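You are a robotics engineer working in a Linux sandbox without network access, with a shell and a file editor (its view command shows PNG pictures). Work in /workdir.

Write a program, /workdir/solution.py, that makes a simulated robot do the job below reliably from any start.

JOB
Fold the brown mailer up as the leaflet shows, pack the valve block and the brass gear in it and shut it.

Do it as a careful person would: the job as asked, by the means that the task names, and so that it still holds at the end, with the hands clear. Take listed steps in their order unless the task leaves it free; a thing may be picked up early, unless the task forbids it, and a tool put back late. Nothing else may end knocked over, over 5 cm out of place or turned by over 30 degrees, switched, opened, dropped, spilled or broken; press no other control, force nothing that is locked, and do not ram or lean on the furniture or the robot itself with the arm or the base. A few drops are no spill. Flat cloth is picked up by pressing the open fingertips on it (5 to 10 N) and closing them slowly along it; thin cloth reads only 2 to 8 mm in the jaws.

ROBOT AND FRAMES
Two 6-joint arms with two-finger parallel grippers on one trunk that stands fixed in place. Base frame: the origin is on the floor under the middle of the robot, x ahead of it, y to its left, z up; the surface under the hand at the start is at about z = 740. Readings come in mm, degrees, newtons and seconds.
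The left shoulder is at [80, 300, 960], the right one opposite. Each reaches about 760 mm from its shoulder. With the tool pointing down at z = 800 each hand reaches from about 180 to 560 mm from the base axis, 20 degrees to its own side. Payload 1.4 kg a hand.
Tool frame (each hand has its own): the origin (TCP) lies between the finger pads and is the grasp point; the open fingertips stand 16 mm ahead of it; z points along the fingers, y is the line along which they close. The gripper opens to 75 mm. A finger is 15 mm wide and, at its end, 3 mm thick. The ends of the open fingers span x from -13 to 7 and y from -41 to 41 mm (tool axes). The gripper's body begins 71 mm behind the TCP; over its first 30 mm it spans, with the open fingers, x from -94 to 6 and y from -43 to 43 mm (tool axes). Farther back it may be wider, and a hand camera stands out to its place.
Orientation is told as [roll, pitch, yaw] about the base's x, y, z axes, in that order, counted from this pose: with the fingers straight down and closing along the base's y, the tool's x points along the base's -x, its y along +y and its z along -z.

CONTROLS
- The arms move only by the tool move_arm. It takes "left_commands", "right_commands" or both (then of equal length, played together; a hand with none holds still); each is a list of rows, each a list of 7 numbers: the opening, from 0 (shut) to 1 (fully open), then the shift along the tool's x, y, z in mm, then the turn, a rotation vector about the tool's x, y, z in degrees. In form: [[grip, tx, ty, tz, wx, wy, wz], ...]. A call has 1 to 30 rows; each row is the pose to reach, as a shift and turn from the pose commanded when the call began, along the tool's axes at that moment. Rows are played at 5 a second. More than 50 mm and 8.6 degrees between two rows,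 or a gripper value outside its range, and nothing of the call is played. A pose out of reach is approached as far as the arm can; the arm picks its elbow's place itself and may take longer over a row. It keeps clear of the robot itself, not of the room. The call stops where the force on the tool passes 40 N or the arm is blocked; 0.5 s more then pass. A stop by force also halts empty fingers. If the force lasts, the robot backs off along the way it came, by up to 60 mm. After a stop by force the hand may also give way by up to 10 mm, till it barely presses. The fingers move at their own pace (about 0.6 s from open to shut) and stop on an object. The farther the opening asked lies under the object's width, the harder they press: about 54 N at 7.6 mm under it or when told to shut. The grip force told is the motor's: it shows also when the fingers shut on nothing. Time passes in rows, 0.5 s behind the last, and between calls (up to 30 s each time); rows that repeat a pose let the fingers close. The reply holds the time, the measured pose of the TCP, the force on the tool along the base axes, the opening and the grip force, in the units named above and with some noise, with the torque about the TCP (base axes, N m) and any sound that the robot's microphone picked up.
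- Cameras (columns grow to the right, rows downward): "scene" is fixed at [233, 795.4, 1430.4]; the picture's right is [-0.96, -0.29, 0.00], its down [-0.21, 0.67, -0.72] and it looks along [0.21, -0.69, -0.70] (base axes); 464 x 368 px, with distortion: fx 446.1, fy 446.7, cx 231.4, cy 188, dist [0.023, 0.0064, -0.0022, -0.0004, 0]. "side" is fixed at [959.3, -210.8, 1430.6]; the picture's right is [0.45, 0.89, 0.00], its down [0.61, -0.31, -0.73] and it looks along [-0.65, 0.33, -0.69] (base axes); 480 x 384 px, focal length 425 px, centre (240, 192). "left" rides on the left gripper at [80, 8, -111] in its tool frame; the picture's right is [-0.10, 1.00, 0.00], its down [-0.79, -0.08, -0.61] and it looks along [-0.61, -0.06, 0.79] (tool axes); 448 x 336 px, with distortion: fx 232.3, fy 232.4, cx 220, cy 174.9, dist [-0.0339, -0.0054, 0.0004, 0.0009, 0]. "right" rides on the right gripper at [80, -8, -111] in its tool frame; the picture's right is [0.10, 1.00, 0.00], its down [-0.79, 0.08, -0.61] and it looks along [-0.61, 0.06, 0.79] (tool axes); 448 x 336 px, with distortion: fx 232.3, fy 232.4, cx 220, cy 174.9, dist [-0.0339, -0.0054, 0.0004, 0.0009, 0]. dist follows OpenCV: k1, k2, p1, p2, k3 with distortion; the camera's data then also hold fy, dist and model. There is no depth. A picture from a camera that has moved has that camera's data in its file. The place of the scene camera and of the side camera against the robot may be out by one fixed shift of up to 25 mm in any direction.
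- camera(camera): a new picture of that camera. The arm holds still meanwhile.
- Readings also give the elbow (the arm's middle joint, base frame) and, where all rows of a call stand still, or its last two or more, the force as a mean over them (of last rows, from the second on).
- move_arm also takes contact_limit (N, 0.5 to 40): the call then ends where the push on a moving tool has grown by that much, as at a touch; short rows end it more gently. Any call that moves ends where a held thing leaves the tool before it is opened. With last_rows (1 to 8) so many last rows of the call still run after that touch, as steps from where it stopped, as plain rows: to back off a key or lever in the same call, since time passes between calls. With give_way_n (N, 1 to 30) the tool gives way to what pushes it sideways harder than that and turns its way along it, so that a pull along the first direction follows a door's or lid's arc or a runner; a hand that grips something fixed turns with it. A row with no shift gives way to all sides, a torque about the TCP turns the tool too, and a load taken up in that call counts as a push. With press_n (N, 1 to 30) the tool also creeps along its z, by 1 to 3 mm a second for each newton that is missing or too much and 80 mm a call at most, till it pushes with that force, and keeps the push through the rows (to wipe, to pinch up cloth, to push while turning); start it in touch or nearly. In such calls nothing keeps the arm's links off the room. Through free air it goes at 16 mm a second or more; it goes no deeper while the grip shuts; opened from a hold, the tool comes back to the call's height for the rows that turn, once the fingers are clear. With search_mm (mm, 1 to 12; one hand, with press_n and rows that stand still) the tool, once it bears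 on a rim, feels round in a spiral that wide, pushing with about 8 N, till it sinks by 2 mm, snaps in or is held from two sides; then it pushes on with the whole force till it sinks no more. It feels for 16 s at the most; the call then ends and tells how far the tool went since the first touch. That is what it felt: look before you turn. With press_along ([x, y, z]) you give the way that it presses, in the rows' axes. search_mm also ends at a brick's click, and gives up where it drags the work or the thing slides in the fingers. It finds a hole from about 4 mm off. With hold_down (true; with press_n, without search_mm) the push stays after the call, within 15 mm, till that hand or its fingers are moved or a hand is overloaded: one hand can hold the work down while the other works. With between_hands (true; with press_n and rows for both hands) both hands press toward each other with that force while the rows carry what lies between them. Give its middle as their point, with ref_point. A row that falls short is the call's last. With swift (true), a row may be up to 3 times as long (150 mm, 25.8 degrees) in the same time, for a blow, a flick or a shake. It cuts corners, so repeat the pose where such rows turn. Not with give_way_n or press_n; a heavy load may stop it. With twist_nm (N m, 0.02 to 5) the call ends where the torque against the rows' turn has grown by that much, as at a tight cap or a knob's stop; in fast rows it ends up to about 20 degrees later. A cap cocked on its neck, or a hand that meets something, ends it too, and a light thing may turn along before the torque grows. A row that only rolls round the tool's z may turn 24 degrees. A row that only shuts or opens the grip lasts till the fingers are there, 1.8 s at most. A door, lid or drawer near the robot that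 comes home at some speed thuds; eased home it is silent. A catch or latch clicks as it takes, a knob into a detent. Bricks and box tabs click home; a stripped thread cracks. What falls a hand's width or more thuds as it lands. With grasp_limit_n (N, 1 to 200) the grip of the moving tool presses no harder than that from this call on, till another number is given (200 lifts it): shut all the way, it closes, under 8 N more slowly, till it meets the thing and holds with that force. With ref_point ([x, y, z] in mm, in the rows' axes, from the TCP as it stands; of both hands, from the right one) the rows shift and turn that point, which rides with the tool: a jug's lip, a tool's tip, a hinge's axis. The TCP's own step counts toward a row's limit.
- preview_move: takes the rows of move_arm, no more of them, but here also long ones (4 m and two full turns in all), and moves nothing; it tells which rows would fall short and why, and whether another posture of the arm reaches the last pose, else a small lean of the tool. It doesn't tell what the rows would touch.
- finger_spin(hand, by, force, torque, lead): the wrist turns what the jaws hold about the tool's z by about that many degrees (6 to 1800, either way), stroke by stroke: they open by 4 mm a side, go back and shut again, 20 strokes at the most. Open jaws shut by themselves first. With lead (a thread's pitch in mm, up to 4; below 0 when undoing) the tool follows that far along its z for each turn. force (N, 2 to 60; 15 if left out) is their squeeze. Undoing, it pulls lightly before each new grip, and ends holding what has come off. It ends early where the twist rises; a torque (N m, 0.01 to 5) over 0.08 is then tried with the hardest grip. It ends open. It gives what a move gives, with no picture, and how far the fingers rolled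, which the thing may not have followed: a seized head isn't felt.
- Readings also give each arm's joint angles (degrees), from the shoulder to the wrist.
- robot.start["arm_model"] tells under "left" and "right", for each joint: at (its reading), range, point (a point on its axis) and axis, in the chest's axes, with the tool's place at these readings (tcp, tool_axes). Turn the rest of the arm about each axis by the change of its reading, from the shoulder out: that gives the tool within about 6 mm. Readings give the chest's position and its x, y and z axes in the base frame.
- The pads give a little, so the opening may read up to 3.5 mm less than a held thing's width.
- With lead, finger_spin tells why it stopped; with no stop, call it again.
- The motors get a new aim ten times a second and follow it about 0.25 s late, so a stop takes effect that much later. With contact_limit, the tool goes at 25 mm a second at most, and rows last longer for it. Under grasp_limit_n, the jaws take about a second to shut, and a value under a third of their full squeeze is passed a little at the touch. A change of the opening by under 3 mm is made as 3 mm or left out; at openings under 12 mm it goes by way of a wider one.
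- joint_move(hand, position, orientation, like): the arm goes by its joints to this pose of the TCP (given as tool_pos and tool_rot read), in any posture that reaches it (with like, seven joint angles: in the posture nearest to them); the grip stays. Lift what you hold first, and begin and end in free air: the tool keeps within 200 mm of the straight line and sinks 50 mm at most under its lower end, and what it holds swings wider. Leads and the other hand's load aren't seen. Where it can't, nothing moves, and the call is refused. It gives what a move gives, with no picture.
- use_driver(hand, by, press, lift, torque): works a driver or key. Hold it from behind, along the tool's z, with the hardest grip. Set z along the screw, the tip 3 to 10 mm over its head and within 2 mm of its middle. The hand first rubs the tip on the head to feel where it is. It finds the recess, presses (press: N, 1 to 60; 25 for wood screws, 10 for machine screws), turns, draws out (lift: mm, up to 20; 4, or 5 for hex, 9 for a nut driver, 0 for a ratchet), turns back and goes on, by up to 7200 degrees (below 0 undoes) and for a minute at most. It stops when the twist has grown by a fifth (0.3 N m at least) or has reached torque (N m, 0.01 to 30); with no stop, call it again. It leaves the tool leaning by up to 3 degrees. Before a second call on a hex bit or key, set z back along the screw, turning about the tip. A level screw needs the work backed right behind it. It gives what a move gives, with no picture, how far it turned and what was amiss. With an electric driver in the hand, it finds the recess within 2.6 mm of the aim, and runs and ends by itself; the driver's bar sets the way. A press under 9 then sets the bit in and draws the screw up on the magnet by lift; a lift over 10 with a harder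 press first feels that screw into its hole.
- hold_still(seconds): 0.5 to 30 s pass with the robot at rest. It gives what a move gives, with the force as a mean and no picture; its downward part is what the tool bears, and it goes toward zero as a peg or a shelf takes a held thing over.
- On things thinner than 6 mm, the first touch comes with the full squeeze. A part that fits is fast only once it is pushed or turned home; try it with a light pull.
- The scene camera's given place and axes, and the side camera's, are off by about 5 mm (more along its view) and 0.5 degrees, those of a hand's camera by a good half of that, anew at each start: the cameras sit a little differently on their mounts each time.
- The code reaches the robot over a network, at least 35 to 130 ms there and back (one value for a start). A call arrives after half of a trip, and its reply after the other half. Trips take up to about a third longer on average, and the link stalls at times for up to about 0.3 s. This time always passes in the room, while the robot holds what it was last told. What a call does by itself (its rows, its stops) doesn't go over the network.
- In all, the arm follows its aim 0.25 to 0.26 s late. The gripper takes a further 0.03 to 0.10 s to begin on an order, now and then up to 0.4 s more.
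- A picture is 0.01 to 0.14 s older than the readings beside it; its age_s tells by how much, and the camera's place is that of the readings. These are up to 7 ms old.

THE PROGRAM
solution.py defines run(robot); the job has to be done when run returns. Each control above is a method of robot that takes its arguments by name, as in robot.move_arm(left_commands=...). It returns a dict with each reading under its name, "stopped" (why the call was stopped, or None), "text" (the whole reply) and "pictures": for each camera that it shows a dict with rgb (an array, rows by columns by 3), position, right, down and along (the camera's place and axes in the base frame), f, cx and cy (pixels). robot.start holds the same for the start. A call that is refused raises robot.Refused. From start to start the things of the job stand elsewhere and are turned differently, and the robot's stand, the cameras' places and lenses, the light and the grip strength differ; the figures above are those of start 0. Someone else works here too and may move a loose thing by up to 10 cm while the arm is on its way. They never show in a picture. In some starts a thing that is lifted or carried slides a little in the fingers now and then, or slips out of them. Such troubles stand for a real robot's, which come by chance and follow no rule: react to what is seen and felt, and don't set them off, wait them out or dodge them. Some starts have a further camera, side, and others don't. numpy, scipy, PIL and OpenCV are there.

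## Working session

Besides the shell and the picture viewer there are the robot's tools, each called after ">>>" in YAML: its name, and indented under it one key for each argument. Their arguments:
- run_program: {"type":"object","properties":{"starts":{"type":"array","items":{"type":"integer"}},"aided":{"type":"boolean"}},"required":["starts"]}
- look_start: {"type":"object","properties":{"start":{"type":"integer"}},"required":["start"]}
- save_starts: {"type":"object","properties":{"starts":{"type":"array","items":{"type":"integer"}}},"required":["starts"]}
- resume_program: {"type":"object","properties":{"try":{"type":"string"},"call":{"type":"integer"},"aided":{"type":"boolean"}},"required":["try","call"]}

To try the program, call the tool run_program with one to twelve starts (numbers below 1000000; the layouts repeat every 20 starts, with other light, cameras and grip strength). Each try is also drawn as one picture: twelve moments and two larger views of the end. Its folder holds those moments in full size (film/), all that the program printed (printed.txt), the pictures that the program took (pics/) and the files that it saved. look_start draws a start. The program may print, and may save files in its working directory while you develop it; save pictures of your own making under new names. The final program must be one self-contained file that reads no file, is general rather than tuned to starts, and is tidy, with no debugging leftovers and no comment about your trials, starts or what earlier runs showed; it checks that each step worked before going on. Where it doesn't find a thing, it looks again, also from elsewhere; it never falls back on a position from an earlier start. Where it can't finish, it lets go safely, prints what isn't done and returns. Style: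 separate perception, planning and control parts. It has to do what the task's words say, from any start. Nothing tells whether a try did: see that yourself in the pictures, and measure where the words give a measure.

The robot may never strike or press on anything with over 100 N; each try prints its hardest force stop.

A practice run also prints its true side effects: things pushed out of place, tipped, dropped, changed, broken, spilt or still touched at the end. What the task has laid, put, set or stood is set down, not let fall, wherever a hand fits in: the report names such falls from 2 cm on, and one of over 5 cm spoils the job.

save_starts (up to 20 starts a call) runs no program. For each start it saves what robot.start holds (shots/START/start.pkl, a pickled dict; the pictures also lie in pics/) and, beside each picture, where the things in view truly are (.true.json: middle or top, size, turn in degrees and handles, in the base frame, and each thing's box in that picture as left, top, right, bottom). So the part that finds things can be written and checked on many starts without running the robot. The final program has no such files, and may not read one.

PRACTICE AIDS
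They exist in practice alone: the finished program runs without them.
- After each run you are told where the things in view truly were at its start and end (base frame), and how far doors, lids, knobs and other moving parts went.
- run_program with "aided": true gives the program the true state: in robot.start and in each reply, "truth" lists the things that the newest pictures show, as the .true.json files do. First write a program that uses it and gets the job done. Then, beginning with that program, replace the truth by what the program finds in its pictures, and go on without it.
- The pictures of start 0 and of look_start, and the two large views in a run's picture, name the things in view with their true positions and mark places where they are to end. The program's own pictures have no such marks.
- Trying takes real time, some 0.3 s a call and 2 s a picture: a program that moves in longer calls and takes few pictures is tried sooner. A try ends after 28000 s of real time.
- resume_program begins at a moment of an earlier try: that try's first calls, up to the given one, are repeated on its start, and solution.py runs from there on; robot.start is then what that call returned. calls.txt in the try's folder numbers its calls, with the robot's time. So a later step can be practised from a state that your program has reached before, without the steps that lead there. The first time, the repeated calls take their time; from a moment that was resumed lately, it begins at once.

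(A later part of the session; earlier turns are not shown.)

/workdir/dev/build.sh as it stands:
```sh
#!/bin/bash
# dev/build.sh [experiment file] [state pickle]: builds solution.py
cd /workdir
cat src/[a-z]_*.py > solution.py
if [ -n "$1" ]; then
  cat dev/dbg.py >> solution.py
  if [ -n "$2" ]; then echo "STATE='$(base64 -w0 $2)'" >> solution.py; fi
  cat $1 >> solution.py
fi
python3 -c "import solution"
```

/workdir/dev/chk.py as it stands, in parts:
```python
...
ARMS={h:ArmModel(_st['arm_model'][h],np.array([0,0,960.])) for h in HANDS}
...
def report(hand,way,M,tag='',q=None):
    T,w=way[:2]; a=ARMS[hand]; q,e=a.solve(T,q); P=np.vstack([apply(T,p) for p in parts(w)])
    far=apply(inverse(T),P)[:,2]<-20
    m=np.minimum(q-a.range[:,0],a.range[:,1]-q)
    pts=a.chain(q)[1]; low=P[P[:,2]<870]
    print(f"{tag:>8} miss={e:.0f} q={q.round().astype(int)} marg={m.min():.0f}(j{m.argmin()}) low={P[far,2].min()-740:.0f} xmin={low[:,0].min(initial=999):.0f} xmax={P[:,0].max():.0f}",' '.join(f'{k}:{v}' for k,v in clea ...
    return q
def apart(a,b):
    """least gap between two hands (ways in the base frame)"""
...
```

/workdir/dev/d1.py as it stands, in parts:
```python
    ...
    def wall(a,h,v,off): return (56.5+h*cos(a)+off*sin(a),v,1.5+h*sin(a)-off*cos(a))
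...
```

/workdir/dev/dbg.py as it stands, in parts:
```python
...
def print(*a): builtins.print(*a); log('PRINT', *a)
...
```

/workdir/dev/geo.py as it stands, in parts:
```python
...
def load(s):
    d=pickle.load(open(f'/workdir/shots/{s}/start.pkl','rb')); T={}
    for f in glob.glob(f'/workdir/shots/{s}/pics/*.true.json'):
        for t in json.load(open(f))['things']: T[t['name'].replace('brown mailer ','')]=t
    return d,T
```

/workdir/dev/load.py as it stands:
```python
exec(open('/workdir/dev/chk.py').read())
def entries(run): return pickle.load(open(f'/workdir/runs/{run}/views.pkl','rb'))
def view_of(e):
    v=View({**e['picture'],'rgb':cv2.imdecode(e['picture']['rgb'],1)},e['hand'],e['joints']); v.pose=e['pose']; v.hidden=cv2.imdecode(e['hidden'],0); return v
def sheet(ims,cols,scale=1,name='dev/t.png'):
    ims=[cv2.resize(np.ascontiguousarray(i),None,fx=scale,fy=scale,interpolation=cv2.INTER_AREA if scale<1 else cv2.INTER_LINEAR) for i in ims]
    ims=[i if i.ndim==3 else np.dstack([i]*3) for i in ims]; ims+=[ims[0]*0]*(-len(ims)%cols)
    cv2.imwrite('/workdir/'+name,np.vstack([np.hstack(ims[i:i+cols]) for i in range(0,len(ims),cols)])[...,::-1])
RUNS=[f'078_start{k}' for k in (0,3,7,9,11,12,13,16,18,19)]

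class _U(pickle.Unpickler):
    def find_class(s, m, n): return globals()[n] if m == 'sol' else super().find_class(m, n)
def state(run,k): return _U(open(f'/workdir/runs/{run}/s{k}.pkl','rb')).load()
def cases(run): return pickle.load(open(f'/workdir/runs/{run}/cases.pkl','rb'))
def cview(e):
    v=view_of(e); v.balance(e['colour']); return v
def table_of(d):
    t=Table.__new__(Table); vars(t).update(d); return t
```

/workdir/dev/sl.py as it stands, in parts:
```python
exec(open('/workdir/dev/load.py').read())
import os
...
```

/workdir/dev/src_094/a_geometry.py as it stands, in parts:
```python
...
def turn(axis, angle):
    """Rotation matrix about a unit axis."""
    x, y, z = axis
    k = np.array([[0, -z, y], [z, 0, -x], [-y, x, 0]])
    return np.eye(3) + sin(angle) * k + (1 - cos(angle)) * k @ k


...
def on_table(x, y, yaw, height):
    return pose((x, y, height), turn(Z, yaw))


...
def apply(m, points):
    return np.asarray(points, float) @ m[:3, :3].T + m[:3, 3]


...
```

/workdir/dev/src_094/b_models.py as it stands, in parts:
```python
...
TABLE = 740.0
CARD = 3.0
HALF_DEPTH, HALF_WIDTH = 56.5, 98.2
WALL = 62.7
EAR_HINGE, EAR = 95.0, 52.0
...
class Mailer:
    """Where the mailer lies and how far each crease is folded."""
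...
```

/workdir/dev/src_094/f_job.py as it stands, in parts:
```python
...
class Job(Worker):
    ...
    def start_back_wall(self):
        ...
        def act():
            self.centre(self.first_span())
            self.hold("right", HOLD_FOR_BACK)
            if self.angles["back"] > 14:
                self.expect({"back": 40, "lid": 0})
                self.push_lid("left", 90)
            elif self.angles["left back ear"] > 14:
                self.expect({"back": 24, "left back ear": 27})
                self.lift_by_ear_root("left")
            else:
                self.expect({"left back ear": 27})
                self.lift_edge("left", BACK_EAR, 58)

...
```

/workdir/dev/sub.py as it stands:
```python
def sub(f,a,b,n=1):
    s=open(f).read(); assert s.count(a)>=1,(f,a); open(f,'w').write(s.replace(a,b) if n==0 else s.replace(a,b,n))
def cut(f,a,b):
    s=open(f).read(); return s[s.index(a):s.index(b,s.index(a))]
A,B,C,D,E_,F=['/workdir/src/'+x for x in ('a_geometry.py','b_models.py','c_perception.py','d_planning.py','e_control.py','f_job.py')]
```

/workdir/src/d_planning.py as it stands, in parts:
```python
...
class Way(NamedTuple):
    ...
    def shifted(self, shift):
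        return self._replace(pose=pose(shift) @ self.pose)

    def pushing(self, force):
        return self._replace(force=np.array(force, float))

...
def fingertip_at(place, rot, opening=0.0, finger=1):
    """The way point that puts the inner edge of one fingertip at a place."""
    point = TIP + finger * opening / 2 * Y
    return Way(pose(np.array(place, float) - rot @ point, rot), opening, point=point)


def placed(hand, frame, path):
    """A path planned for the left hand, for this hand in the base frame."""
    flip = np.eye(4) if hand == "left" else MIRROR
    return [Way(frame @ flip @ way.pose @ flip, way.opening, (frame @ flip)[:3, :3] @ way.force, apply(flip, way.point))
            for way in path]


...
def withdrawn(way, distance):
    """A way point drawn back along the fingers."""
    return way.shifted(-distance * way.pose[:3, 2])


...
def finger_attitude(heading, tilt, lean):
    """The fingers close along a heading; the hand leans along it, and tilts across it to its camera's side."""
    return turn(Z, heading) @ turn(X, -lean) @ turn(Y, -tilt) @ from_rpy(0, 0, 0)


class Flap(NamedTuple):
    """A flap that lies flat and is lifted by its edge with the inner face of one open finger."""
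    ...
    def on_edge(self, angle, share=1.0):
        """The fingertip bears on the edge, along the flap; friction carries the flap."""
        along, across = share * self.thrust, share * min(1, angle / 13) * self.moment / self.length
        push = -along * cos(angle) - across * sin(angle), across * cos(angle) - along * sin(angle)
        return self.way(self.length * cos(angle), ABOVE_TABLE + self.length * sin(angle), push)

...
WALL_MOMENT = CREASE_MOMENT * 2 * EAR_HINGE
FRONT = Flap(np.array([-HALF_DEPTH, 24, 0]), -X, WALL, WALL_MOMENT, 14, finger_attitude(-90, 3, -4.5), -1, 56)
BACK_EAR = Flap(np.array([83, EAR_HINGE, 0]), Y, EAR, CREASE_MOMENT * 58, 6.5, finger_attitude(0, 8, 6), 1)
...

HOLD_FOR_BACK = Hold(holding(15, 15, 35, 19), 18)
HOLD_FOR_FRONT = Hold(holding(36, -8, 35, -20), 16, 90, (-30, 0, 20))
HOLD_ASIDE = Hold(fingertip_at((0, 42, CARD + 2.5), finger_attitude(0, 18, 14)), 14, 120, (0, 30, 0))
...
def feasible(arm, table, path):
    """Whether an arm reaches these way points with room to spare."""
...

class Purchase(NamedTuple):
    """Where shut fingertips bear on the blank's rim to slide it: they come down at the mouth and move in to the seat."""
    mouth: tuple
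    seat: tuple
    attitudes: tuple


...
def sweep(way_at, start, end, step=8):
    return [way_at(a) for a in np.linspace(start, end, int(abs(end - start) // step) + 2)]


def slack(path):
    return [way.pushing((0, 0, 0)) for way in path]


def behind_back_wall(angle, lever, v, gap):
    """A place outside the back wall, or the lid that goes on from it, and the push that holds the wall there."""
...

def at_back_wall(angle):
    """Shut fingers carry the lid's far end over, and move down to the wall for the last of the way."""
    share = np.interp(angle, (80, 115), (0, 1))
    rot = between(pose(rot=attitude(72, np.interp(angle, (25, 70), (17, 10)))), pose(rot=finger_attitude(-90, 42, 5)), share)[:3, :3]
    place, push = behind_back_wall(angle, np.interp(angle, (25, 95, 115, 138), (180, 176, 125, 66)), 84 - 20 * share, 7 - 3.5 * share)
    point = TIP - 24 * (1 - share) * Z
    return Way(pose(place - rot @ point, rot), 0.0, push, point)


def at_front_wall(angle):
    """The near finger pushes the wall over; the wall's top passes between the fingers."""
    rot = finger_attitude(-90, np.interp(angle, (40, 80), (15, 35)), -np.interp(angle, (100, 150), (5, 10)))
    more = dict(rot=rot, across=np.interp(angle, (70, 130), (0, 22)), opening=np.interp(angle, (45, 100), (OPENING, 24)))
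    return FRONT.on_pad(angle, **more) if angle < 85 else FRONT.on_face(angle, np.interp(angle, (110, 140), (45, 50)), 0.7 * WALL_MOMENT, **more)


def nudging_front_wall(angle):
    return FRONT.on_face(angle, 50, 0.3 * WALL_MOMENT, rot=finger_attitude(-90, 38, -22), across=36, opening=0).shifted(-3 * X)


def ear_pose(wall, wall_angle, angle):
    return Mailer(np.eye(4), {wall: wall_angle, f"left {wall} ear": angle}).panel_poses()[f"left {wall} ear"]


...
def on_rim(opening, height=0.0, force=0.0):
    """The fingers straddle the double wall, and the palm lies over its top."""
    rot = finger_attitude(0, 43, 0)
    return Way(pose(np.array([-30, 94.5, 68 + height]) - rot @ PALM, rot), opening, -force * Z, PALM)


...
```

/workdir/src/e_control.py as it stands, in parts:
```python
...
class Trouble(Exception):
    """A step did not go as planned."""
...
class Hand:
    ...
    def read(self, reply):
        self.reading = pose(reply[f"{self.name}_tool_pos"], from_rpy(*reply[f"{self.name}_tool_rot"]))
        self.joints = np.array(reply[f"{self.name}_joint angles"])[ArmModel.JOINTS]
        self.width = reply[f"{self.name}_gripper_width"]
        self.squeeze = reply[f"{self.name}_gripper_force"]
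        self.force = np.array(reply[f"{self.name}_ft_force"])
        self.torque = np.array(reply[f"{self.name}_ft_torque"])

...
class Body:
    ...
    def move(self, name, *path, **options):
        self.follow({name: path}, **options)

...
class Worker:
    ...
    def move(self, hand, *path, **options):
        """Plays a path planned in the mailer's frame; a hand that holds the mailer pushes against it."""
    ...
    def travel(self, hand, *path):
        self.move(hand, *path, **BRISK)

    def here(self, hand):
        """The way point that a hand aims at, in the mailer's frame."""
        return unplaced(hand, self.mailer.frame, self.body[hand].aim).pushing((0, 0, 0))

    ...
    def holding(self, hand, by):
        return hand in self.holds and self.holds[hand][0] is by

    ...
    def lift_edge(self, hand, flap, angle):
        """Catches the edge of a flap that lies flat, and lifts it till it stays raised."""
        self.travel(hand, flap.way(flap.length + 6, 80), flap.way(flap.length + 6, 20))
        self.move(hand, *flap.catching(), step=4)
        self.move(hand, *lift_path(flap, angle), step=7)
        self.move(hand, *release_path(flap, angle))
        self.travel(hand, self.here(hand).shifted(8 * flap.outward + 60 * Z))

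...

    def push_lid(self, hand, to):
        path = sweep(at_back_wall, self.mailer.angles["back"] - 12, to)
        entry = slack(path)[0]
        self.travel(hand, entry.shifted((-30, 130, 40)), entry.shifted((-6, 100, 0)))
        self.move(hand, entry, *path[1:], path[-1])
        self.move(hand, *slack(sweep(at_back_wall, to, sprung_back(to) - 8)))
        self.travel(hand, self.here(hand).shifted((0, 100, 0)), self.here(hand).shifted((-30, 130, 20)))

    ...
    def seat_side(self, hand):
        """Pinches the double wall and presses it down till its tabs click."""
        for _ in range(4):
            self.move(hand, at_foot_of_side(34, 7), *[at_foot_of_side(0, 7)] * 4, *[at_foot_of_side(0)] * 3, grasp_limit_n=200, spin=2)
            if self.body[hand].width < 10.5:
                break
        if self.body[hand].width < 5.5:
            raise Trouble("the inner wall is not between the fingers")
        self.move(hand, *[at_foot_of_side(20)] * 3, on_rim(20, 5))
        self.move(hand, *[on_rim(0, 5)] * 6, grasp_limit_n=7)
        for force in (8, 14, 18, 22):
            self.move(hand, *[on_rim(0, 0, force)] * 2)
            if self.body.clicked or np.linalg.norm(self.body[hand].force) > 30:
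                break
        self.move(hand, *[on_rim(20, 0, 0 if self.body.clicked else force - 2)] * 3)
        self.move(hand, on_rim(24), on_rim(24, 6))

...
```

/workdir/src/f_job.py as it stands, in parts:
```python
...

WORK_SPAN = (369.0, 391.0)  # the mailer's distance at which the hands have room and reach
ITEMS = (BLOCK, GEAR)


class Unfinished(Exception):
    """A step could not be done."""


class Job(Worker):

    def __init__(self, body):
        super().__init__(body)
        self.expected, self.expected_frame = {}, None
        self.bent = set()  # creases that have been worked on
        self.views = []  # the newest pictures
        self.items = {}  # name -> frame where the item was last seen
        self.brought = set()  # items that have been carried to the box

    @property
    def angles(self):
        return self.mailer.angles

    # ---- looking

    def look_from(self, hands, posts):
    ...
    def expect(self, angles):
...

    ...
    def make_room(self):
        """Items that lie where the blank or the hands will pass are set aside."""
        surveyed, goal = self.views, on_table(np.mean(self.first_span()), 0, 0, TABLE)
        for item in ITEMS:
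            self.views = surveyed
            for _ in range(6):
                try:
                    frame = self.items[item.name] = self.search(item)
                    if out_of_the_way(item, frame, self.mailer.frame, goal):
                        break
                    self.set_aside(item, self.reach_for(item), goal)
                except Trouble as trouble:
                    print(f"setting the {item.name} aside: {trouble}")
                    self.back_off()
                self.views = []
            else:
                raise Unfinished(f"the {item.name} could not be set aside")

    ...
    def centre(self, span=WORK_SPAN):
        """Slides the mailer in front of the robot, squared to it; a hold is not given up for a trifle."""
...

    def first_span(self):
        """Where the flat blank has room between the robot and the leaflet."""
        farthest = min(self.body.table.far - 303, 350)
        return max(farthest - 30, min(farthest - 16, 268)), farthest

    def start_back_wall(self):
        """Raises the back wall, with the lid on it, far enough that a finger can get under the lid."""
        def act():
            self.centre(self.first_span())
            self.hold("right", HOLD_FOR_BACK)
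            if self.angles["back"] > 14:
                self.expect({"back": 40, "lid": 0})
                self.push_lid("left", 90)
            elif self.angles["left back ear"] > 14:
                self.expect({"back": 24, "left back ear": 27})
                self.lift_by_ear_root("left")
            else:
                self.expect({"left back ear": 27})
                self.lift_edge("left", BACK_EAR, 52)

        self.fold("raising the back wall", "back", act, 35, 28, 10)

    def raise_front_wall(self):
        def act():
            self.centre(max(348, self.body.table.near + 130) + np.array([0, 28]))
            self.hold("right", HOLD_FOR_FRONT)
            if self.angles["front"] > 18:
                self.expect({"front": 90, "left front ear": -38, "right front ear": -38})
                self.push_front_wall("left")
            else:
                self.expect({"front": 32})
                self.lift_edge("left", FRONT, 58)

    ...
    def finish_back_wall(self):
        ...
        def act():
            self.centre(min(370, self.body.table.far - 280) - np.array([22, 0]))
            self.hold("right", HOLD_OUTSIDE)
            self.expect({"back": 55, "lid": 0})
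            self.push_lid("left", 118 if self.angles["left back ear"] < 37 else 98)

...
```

>>> run_program:
  starts: [15]
  aided: true

```text
start 15: the program ran to its end; ended at 14 s after 201 calls; force stops 0; side effects: none; picture: runs/097_start15/film.png
truly, at the start (base frame, mm): brown mailer middle [385.0, 164.0, 741.0], turned -119.0 degrees; valve block middle [617.0, 371.0, 748.0], turned -82.0 degrees; brown mailer inside top [389.0, 162.0, 743.0], turned -119.0 degrees; brass gear middle [583.0, -223.0, 748.0], turned -127.0 degrees; brown mailer left front ear middle [367.0, 311.0, 741.0], turned to -0.0 degrees (shut 90.0, open 0.0); brown mailer front wall middle [308.0, 207.0, 741.0], turned to 0.0 degrees (shut 90.0, open 0.0); brown mailer left inner wall middle [481.0, 339.0, 741.0], turned to 0.0 degrees (shut 90.0, open 0.0); brown mailer left wall top middle [465.0, 309.0, 741.0], turned to 0.0 degrees (shut 90.0, open 0.0); brown mailer left outer wall middle [448.0, 278.0, 741.0], turned to -0.0 degrees (shut 90.0, open 0.0)
truly, at the end (base frame, mm): brown mailer middle [385.0, 164.0, 741.0], turned -119.0 degrees; valve block middle [617.0, 371.0, 748.0], turned -82.0 degrees; brown mailer inside top [389.0, 162.0, 743.0], turned -119.0 degrees; brass gear middle [583.0, -223.0, 748.0], turned -127.0 degrees; brown mailer left front ear middle [367.0, 311.0, 741.0], turned to -0.0 degrees (shut 90.0, open 0.0); brown mailer front wall middle [308.0, 207.0, 741.0], turned to 0.0 degrees (shut 90.0, open 0.0); brown mailer left outer wall middle [448.0, 278.0, 741.0], turned to -0.0 degrees (shut 90.0, open 0.0); brown mailer left wall top middle [465.0, 309.0, 741.0], turned to 0.0 degrees (shut 90.0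, open 0.0); brown mailer left inner wall middle [481.0, 339.0, 741.0], turned to 0.0 degrees (shut 90.0, open 0.0); brown mailer right front ear middle [251.0, 101.0, 741.0], turned to -0.0 degrees (shut 90.0, open 0.0); brown mailer left back ear middle [519.0, 228.0, 741.0], turned to 0.0 degrees (shut 90.0, open 0.0); brown mailer back wall middle [462.0, 122.0, 741.0], turned to -0.0 degrees (shut 90.0, open 0.0); brown mailer right outer wall middle [323.0, 50.0, 741.0], turned to -0.0 degrees (shut 90.0, open 0.0); brown mailer right wall top middle [306.0, 20.0, 741.0], turned to 0.0 degrees (shut 90.0, open 0.0); brown mailer right inner wall middle [289.0, -10.0, 741.0], turned to 0.0 degrees (shut 90.0, open 0.0); brown mailer right back ear middle [403.0, 18.0, 741.0], turned to 0.0 degrees (shut 90.0, open 0.0)
truly, parts that move: brown mailer left front ear turns from 90 (shut) to 0 (open) degrees: -0 at the start, -0 to -0 on the way, -0 at the end; brown mailer front wall turns from 90 (shut) to 0 (open) degrees: 0 at the start, 0 to 0 on the way, 0 at the end; brown mailer left inner wall turns from 90 (shut) to 0 (open) degrees: 0 at the start, 0 to 0 on the way, 0 at the end; brown mailer left wall top turns from 90 (shut) to 0 (open) degrees: 0 at the start, 0 to 0 on the way, 0 at the end; brown mailer left outer wall turns from 90 (shut) to 0 (open) degrees: -0 at the start, -0 to -0 on the way, -0 at the end; brown mailer right front ear turns from 90 (shut) to 0 (open) degrees: -0 at the start, -0 to -0 on the way, -0 at the end; brown mailer left back ear turns from 90 (shut) to 0 (open) degrees: 0 at the start, 0 to 0 on the way, 0 at the end; brown mailer back wall turns from 90 (shut) to 0 (open) degrees: -0 at the start, -0 to -0 on the way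, -0 at the end
```

```bash
cd /workdir && cut -c1-700 runs/097*/log.txt
```

```text
{'stopped': None, 'text': 'left hand would fall short: row 2 (row 2: the arm would meet the other arm; short by 52.0 mm and 0.0 degrees; another posture of the arm reaches the last pose)', 'left hand would fall short': 'row 2 (row 2: the arm would meet the other arm; short by 52.0 mm and 0.0 degrees; another posture of the arm reaches the last pose)'}
M 357 -8 35 -20 | 3 4.5 24 : 38 >90 >90 67 -3
M 357 -8 35 -20 | -1 8 24 : 34 >90 >90 63 24
M 357 -8 35 -20 | -1 8 40 : 51 >90 >90 80 38
M 357 -8 35 -20 | 12 8 24 : 73 >90 >90 >90 48
M 357 6 35 -20 | 3 4.5 24 : 46 >90 >90 84 11
M 357 6 35 -20 | -1 8 24 : 45 >90 >90 83 36
M 357 6 35 -20 | -1 8 40 : 60 >90 >90 >90 51
M 357 6 35 -20 | 12 8 24 : >90 >90 >90 >90 69
M 357 -8 42 -20 | 3 4.5 24 : 55 >90 >90 >90 8
M 357 -8 42 -20 | -1 8 24 : 52 >90 >90 >90 15
M 357 -8 42 -20 | -1 8 40 : 68 >90 >90 >90 32
M 357 -8 42 -20 | 12 8 24 : >90 >90 >90 >90 56
M 357 -8 35 -8 | 3 4.5 24 : 45 >90 >90 -31 -55
M 357 -8 35 -8 | -1 8 24 : 38 >90 >90 >90 -56
M 357 -8 35 -8 | -1 8 40 : 54 >90 >90 >90 -41
M 357 -8 35 -8 | 12 8 24 : >90 >90 >90 >90 -7
M 357 -8 35 -30 | 3 4.5 24 : -4 >90 75 45 -10
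M 357 -8 35 -30 | -1 8 24 : -4 >90 68 43 -13
M 357 -8 35 -30 | -1 8 40 : 13 >90 83 58 0
M 357 -8 35 -30 | 12 8 24 : 29 >90 >90 50 11
M 420 -8 35 -20 | 3 4.5 24 : -14 47 24 1 -21
M 420 -8 35 -20 | -1 8 24 : -31 39 20 0 -24
M 420 -8 35 -20 | -1 8 40 : -16 57 35 15 -9
M 420 -8 35 -20 | 12 8 24 : 6 >90 64 27 18
M 420 6 35 -20 | 3 4.5 24 : -7 62 44 15 -9
M 420 6 35 -20 | -1 8 24 : -21 58 34 15 -11
M 420 6 35 -20 | -1 8 40 : -6 73 50 31 4
M 420 6 35 -20 | 12 8 24 : 15 >90 86 35 34
M 420 -8 42 -20 | 3 4.5 24 : 1 76 54 20 -4
M 420 -8 42 -20 | -1 8 24 : -14 72 45 18 -7
M 420 -8 42 -20 | -1 8 40 : 1 >90 61 34 8
M 420 -8 42 -20 | 12 8 24 : 22 >90 >90 47 35
M 420 -8 35 -8 | 3 4.5 24 : 4 >90 -20 -34 -55
M 420 -8 35 -8 | -1 8 24 : 1 >90 75 -27 -56
M 420 -8 35 -8 | -1 8 40 : 18 >90 >90 -11 -41
M 420 -8 35 -8 | 12 8 24 : 47 >90 39 15 -6
M 420 -8 35 -30 | 3 4.5 24 : -27 17 -3 -10 -19
M 420 -8 35 -30 | -1 8 24 : -41 17 -23 -30 -24
M 420 -8 35 -30 | -1 8 40 : -26 34 -9 -16 -9
M 420 -8 35 -30 | 12 8 24 : 1 28 10 4 20
```

```bash
cd /workdir && sed -n '/^class Table/,/def bears/p' src/c_perception.py
```

```text
class Table:
    """Where the table's top is free, as the pictures around the flat blank show it."""

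    def __init__(self, views, frame):
        tint, seen = mosaic(views, "tint")
        card = (panel_at(apply(inverse(frame), GROUND)) >= 0).astype(np.uint8)
        ring = cv2.dilate(card, np.ones((21, 21), np.uint8)) > cv2.dilate(card, np.ones((7, 7), np.uint8))
        self.tint = np.median(tint[ring & seen], 0)
        top = cv2.medianBlur((self.shows_top(tint, 0.06) & seen).astype(np.uint8), 5)
        x, y = GROUND[:, 0, 0], GROUND[0, :, 1]
        middle = np.searchsorted(x, frame[0, 3])
        self.near = float(np.median(x[middle - np.argmin(top[middle::-1, np.abs(y) < 400], 0)])) + CELL
        far = x[middle + np.argmin(top[middle:, np.abs(y) < 150], 0)] - CELL / 2
        self.far = float(max(np.percentile(far, 25), GROUND[card > 0, 0].max()))
        wide = top[(x > self.near + 20) & (x < self.far - 20)].mean(0) > 0.3
        self.sides = float(y[wide].min()), float(y[wide].max())

    def shows_top(self, tint, tolerance):
        """Whether tints are those of the table, of the card or of a blend of both."""
        share = np.clip(tint @ self.tint / (self.tint @ self.tint), -0.1, 1.1)
        return np.linalg.norm(tint - share[..., None] * self.tint, axis=-1) < tolerance

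    def bears(self, point, margin):
```

```bash
cd /workdir && cat > /tmp/e.py <<'E'
exec(open('dev/sub.py').read())
sub(D,'FRONT = Flap(np.array([-HALF_DEPTH, 24, 0]), -X, WALL, WALL_MOMENT, 14, finger_attitude(-90, 3, -4.5), -1, 56)','FRONT = Flap(np.array([-HALF_DEPTH, 28, 0]), -X, WALL, WALL_MOMENT, 14, finger_attitude(-90, -2, -7), -1, 52)')
sub(D,'across=np.interp(angle, (70, 130), (0, 22))','across=np.interp(angle, (70, 130), (-4, 18))')
sub(D,'across=36, opening=0)','across=32, opening=0)')
sub(D,'holding(36, -8, 35, -20)','holding(36, 0, 37, -20)')
sub(D,'holding(15, 15, 35, 19), 18)','holding(15, 15, 35, 19), 16)')
sub(D,'''        along, across = share * self.thrust, share * min(1, angle / 13) * self.moment / self.length
''','''        along = share * min(self.thrust, np.interp(angle, (20, 45), (14, 10.5)))
        across = share * min(1, angle / 13) * self.moment / self.length
''')
sub(D,'''def at_back_wall(angle):''','''def on_raised_ear(wall_angle, ear_angle, opening=0.0):
    """The fingers take the lying back wall's ear from its tip, and turn with the wall."""
    place = apply(ear_pose("back", wall_angle, ear_angle), (HALF_DEPTH + 44, EAR_HINGE + 25, CARD / 2))
    way = fingertip_at(place, turn(Y, -wall_angle) @ finger_attitude(0, -18, 90 - ear_angle), opening, 0)
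    return way.pushing(0.6 * behind_back_wall(wall_angle, 49.5, 0, 0)[1])


def at_back_wall(angle):''')
sub(E_,'flap.way(flap.length + 6, 80), flap.way(flap.length + 6, 20))','flap.way(flap.length + 6, 55, across=15), flap.way(flap.length + 6, 20))')
sub(E_,'shifted(8 * flap.outward + 60 * Z))','shifted(8 * flap.outward + (0, 20, 40)))')
sub(E_,'''    def push_lid(''','''    def lift_by_ear(self, hand):
        ear = np.clip(self.mailer.angles[f"{hand} back ear"] + 5, 55, 90)
        entry, path = on_raised_ear(0, ear, 46), sweep(lambda angle: on_raised_ear(angle, ear), 0, 58, 6)
        self.travel(hand, withdrawn(entry, 80), withdrawn(entry, 40))
        self.move(hand, entry, *[path[0]] * 5, grasp_limit_n=200)
        self.move(hand, *path, path[-1], *slack(path[:3:-1]))
        self.move(hand, *[self.here(hand)._replace(opening=46)] * 3)
        self.travel(hand, withdrawn(self.here(hand), 70))

    def push_lid(''')
sub(E_,'on_rim(20, 0, 0 if self.body.clicked else force - 2)','on_rim(20, 0, min(force + 6, 18))')
sub(F,'''            elif self.angles["left back ear"] > 14:
''','''            elif self.angles["left back ear"] > 35:
                self.expect({"back": 24, "left back ear": self.angles["left back ear"]})
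                self.lift_by_ear("left")
            elif self.angles["left back ear"] > 14:
''')
sub(F,'self.expect({"left back ear": 27})','self.expect({"left back ear": 24})')
sub(F,'FRONT, 58)','FRONT, 55)')
sub(F,'self.expect({"front": 32})','self.expect({"front": 30})')
sub(F,'self.centre(max(348, self.body.table.near + 130) + np.array([0, 28]))','self.centre(span_for_front(self.body.table))')
sub(F,cut(F,'    def first_span','    def start_back_wall'),'')
sub(F,'self.first_span()','span_for_back(self.body.table)',0)
sub(F,'self.centre(min(370, self.body.table.far - 280) - np.array([22, 0]))','self.centre(span_for_lid(self.body.table))')
sub(F,'''WORK_SPAN = (369.0, 391.0)  # the mailer's distance at which the hands have room and reach
''','')
sub(D,'''class Purchase(''','''WORK_SPAN = (369.0, 391.0)  # the mailer's distance at which the hands have room and reach


def span_for_back(table):
    """Where the flat blank has room between the robot and the leaflet."""
    farthest = min(table.far - 303, 350)
    return max(farthest - 30, min(farthest - 16, 268)), farthest


def span_for_front(table):
    """Where the front wall's edge stands out over the table's edge, or else leaves room for a finger on the table."""
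    if table.near > 260:
        return 348, min(table.near + 106, 376)
    nearest = max(348, table.near + 130)
    return nearest, nearest + 28


def span_for_lid(table):
    """Where a hand gets in between the half raised lid and the leaflet."""
    farthest = min(table.far - 280, 370)
    return farthest - 22, farthest


class Purchase(''')
E
python3 /tmp/e.py; cat > /tmp/t.py <<'E'
exec(open('/workdir/dev/load.py').read())
for x0 in (265,355):
  for e in (55,90):
    q=ARMS['left'].middle
    for a,back,o in ((0,80,46),(0,0,46),(30,0,0),(58,0,0)):
        M=Mailer(on_table(x0,0,0,TABLE),{'back':a,'left back ear':e})
        w=placed('left',M.frame,[withdrawn(on_raised_ear(a,e,o),back)])[0]
        q=report('left',w,M,f'{x0} {e} {a} {int(apart(w,placed("right",M.frame,[HOLD_FOR_BACK.way])[0])[0])}',q)
E
python3 /tmp/t.py; echo "FIRST, LAST = 2, 4" > dev/x45.py; dev/build.sh dev/x45.py runs/095_start4/s2.pkl
```

```text
265 55 0 110 miss=0 q=[ 7 50 77 69 55 -4] marg=19(j3) low=90 xmin=385 xmax=527 
265 55 0 86 miss=0 q=[14 53 88 51 53  4] marg=37(j3) low=27 xmin=337 xmax=502 
265 55 30 76 miss=0 q=[ 18  25 126  10  61   8] marg=49(j2) low=75 xmin=236 xmax=441 lbe:-2@a
265 55 58 65 miss=0 q=[ 25  10 157 -32  74   9] marg=18(j2) low=60 xmin=173 xmax=374 lbe:-2@A
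265 90 0 69 miss=0 q=[26 59 51 87 82 24] marg=1(j3) low=137 xmin=385 xmax=527 
265 90 0 51 miss=0 q=[27 58 70 68 82 26] marg=20(j3) low=61 xmin=360 xmax=502 
265 90 30 23 miss=0 q=[ 35  27 113  30  97  34] marg=58(j3) low=96 xmin=324 xmax=421 lbe:-2@a
265 90 58 13 miss=0 q=[ 49  12 142  -3 119  41] marg=33(j2) low=83 xmin=153 xmax=345 lbe:-2@a
355 55 0 110 miss=29 q=[ 6 87  4 88 55 -5] marg=0(j3) low=90 xmin=475 xmax=617 
355 55 0 86 miss=191 q=[ 11 118   2  88  53   0] marg=0(j1) low=27 xmin=427 xmax=592 
355 55 30 76 miss=257 q=[ 14 118   2  88  59   2] marg=0(j1) low=75 xmin=326 xmax=531 lbe:-2@a
355 55 58 65 miss=330 q=[ 17 118   2  88  65   3] marg=0(j1) low=60 xmin=263 xmax=464 lbe:-2@A
355 90 0 69 miss=72 q=[22 82  4 88 83 21] marg=0(j3) low=137 xmin=475 xmax=617 
355 90 0 51 miss=31 q=[23 90  4 88 83 22] marg=0(j3) low=61 xmin=450 xmax=592 
355 90 30 23 miss=278 q=[ 28 118   2  88  95  28] marg=0(j1) low=96 xmin=414 xmax=511 lbe:-2@a
355 90 58 13 miss=319 q=[ 35 118   2  88 109  34] marg=0(j1) low=83 xmin=243 xmax=435 lbe:-2@a
```

```bash
cd /workdir; cat > /tmp/e.py <<'E'
exec(open('dev/sub.py').read())
sub(D,cut(D,'def on_raised_ear','def at_back_wall'),'''def on_raised_ear(angle, tilt, opening=0.0):
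    """The fingers take the ear of the lying back wall from its tip, and turn with the wall."""
    place = apply(ear_pose("back", angle, 55), (HALF_DEPTH + 40, EAR_HINGE + 28, CARD / 2))
    way = fingertip_at(place, turn(Y, -angle) @ finger_attitude(0, tilt, 35), opening, 0)
    return way.pushing(0.6 * behind_back_wall(angle, 49.5, 0, 0)[1])


def ear_lift_path(hand, arm, table, frame):
    """Way points over the ear and round it, and on up with the wall."""
    for tilt in (-5, 0, -10, 5, -15, 10, -20, -25):
        entry = on_raised_ear(0, tilt, 62)
        path = [withdrawn(entry, 35).shifted((-15, 0, 30)), withdrawn(entry, 35), entry] + sweep(lambda angle: on_raised_ear(angle, tilt), 0, 50, 6)
        if feasible(arm, table, placed(hand, frame, path)):
            return path
    return None


''')
E
python3 /tmp/e.py; cat > /tmp/t.py <<'E'
exec(open('/workdir/dev/load.py').read())
for x0 in (255,265,280,300,320,340,355,365):
  for y,yaw in ((0,0),(18,4),(-18,-4)):
    f=on_table(x0,y,yaw,TABLE); ok=[]
    for tilt in range(-25,15,5):
        entry = on_raised_ear(0, tilt, 62)
        path = [withdrawn(entry, 35).shifted((-15, 0, 30)), withdrawn(entry, 35), entry] + sweep(lambda angle: on_raised_ear(angle, tilt), 0, 50, 6)
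        if feasible(ARMS['left'],None,placed('left',f,path)): ok.append(tilt)
    print(x0,y,ok[:1],ok[-1:],end=' | ')
  print()
E
python3 /tmp/t.py
```

```text
255 0 [-25] [-25] | 255 18 [] [] | 255 -18 [-25] [-20] | 
265 0 [-25] [-20] | 265 18 [-25] [-25] | 265 -18 [-25] [-10] | 
280 0 [-25] [-10] | 280 18 [-25] [-20] | 280 -18 [-25] [5] | 
300 0 [-25] [5] | 300 18 [-25] [0] | 300 -18 [-20] [10] | 
320 0 [-20] [10] | 320 18 [-25] [5] | 320 -18 [-15] [10] | 
340 0 [-15] [10] | 340 18 [-20] [10] | 340 -18 [-15] [10] | 
355 0 [-15] [10] | 355 18 [-20] [10] | 355 -18 [-10] [10] | 
365 0 [-10] [10] | 365 18 [-15] [10] | 365 -18 [-10] [10] | 
```

```bash
cd /workdir && cat > /tmp/e.py <<'E'
exec(open('dev/sub.py').read())
sub(D,cut(D,'    for tilt in (-5, 0, -10','        if feasible(arm, table, placed(hand, frame, path))'),'''    for top, tilt in product((52, 44), (-5, 0, -10, 5, -15, -20, -25)):
        entry = on_raised_ear(0, tilt, 62)
        path = [withdrawn(entry, 35).shifted((-15, 0, 30)), withdrawn(entry, 35), entry]
        path += sweep(lambda angle: on_raised_ear(angle, tilt), 0, top, 6)
''')
sub(E_,cut(E_,'    def lift_by_ear(','    def push_lid('),'''    def lift_by_ear(self, hand):
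        path = ear_lift_path(hand, self.body[hand].model, self.body.table, self.mailer.frame)
        if path is None:
            raise Trouble("the hand can't reach the back wall's ear")
        self.travel(hand, *path[:2])
        self.move(hand, path[2], *[path[3]] * 5, grasp_limit_n=200)
        self.move(hand, *path[4:], path[-1], *slack(path[:6:-1]))
        self.move(hand, *[self.here(hand)._replace(opening=62)] * 3)
        self.travel(hand, withdrawn(self.here(hand), 70))

''')
sub(F,'''            elif self.angles["left back ear"] > 35:
                self.expect({"back": 24, "left back ear": self.angles["left back ear"]})''','''            elif self.angles["left back ear"] > 20:
                self.expect({"back": 22, "left back ear": min(self.angles["left back ear"], 60)})''')
sub(F,cut(F,'            elif self.angles["left back ear"] > 14:','            else:\n                self.expect({"left back ear": 24})'),'')
sub(F,'BACK_EAR, 52)','BACK_EAR, 58)')
sub(F,'self.expect({"left back ear": 24})','self.expect({"left back ear": 27})')
E
python3 /tmp/e.py; echo "LAST = 3" > dev/x45.py; dev/build.sh dev/x45.py
```

```text
(no output)
```

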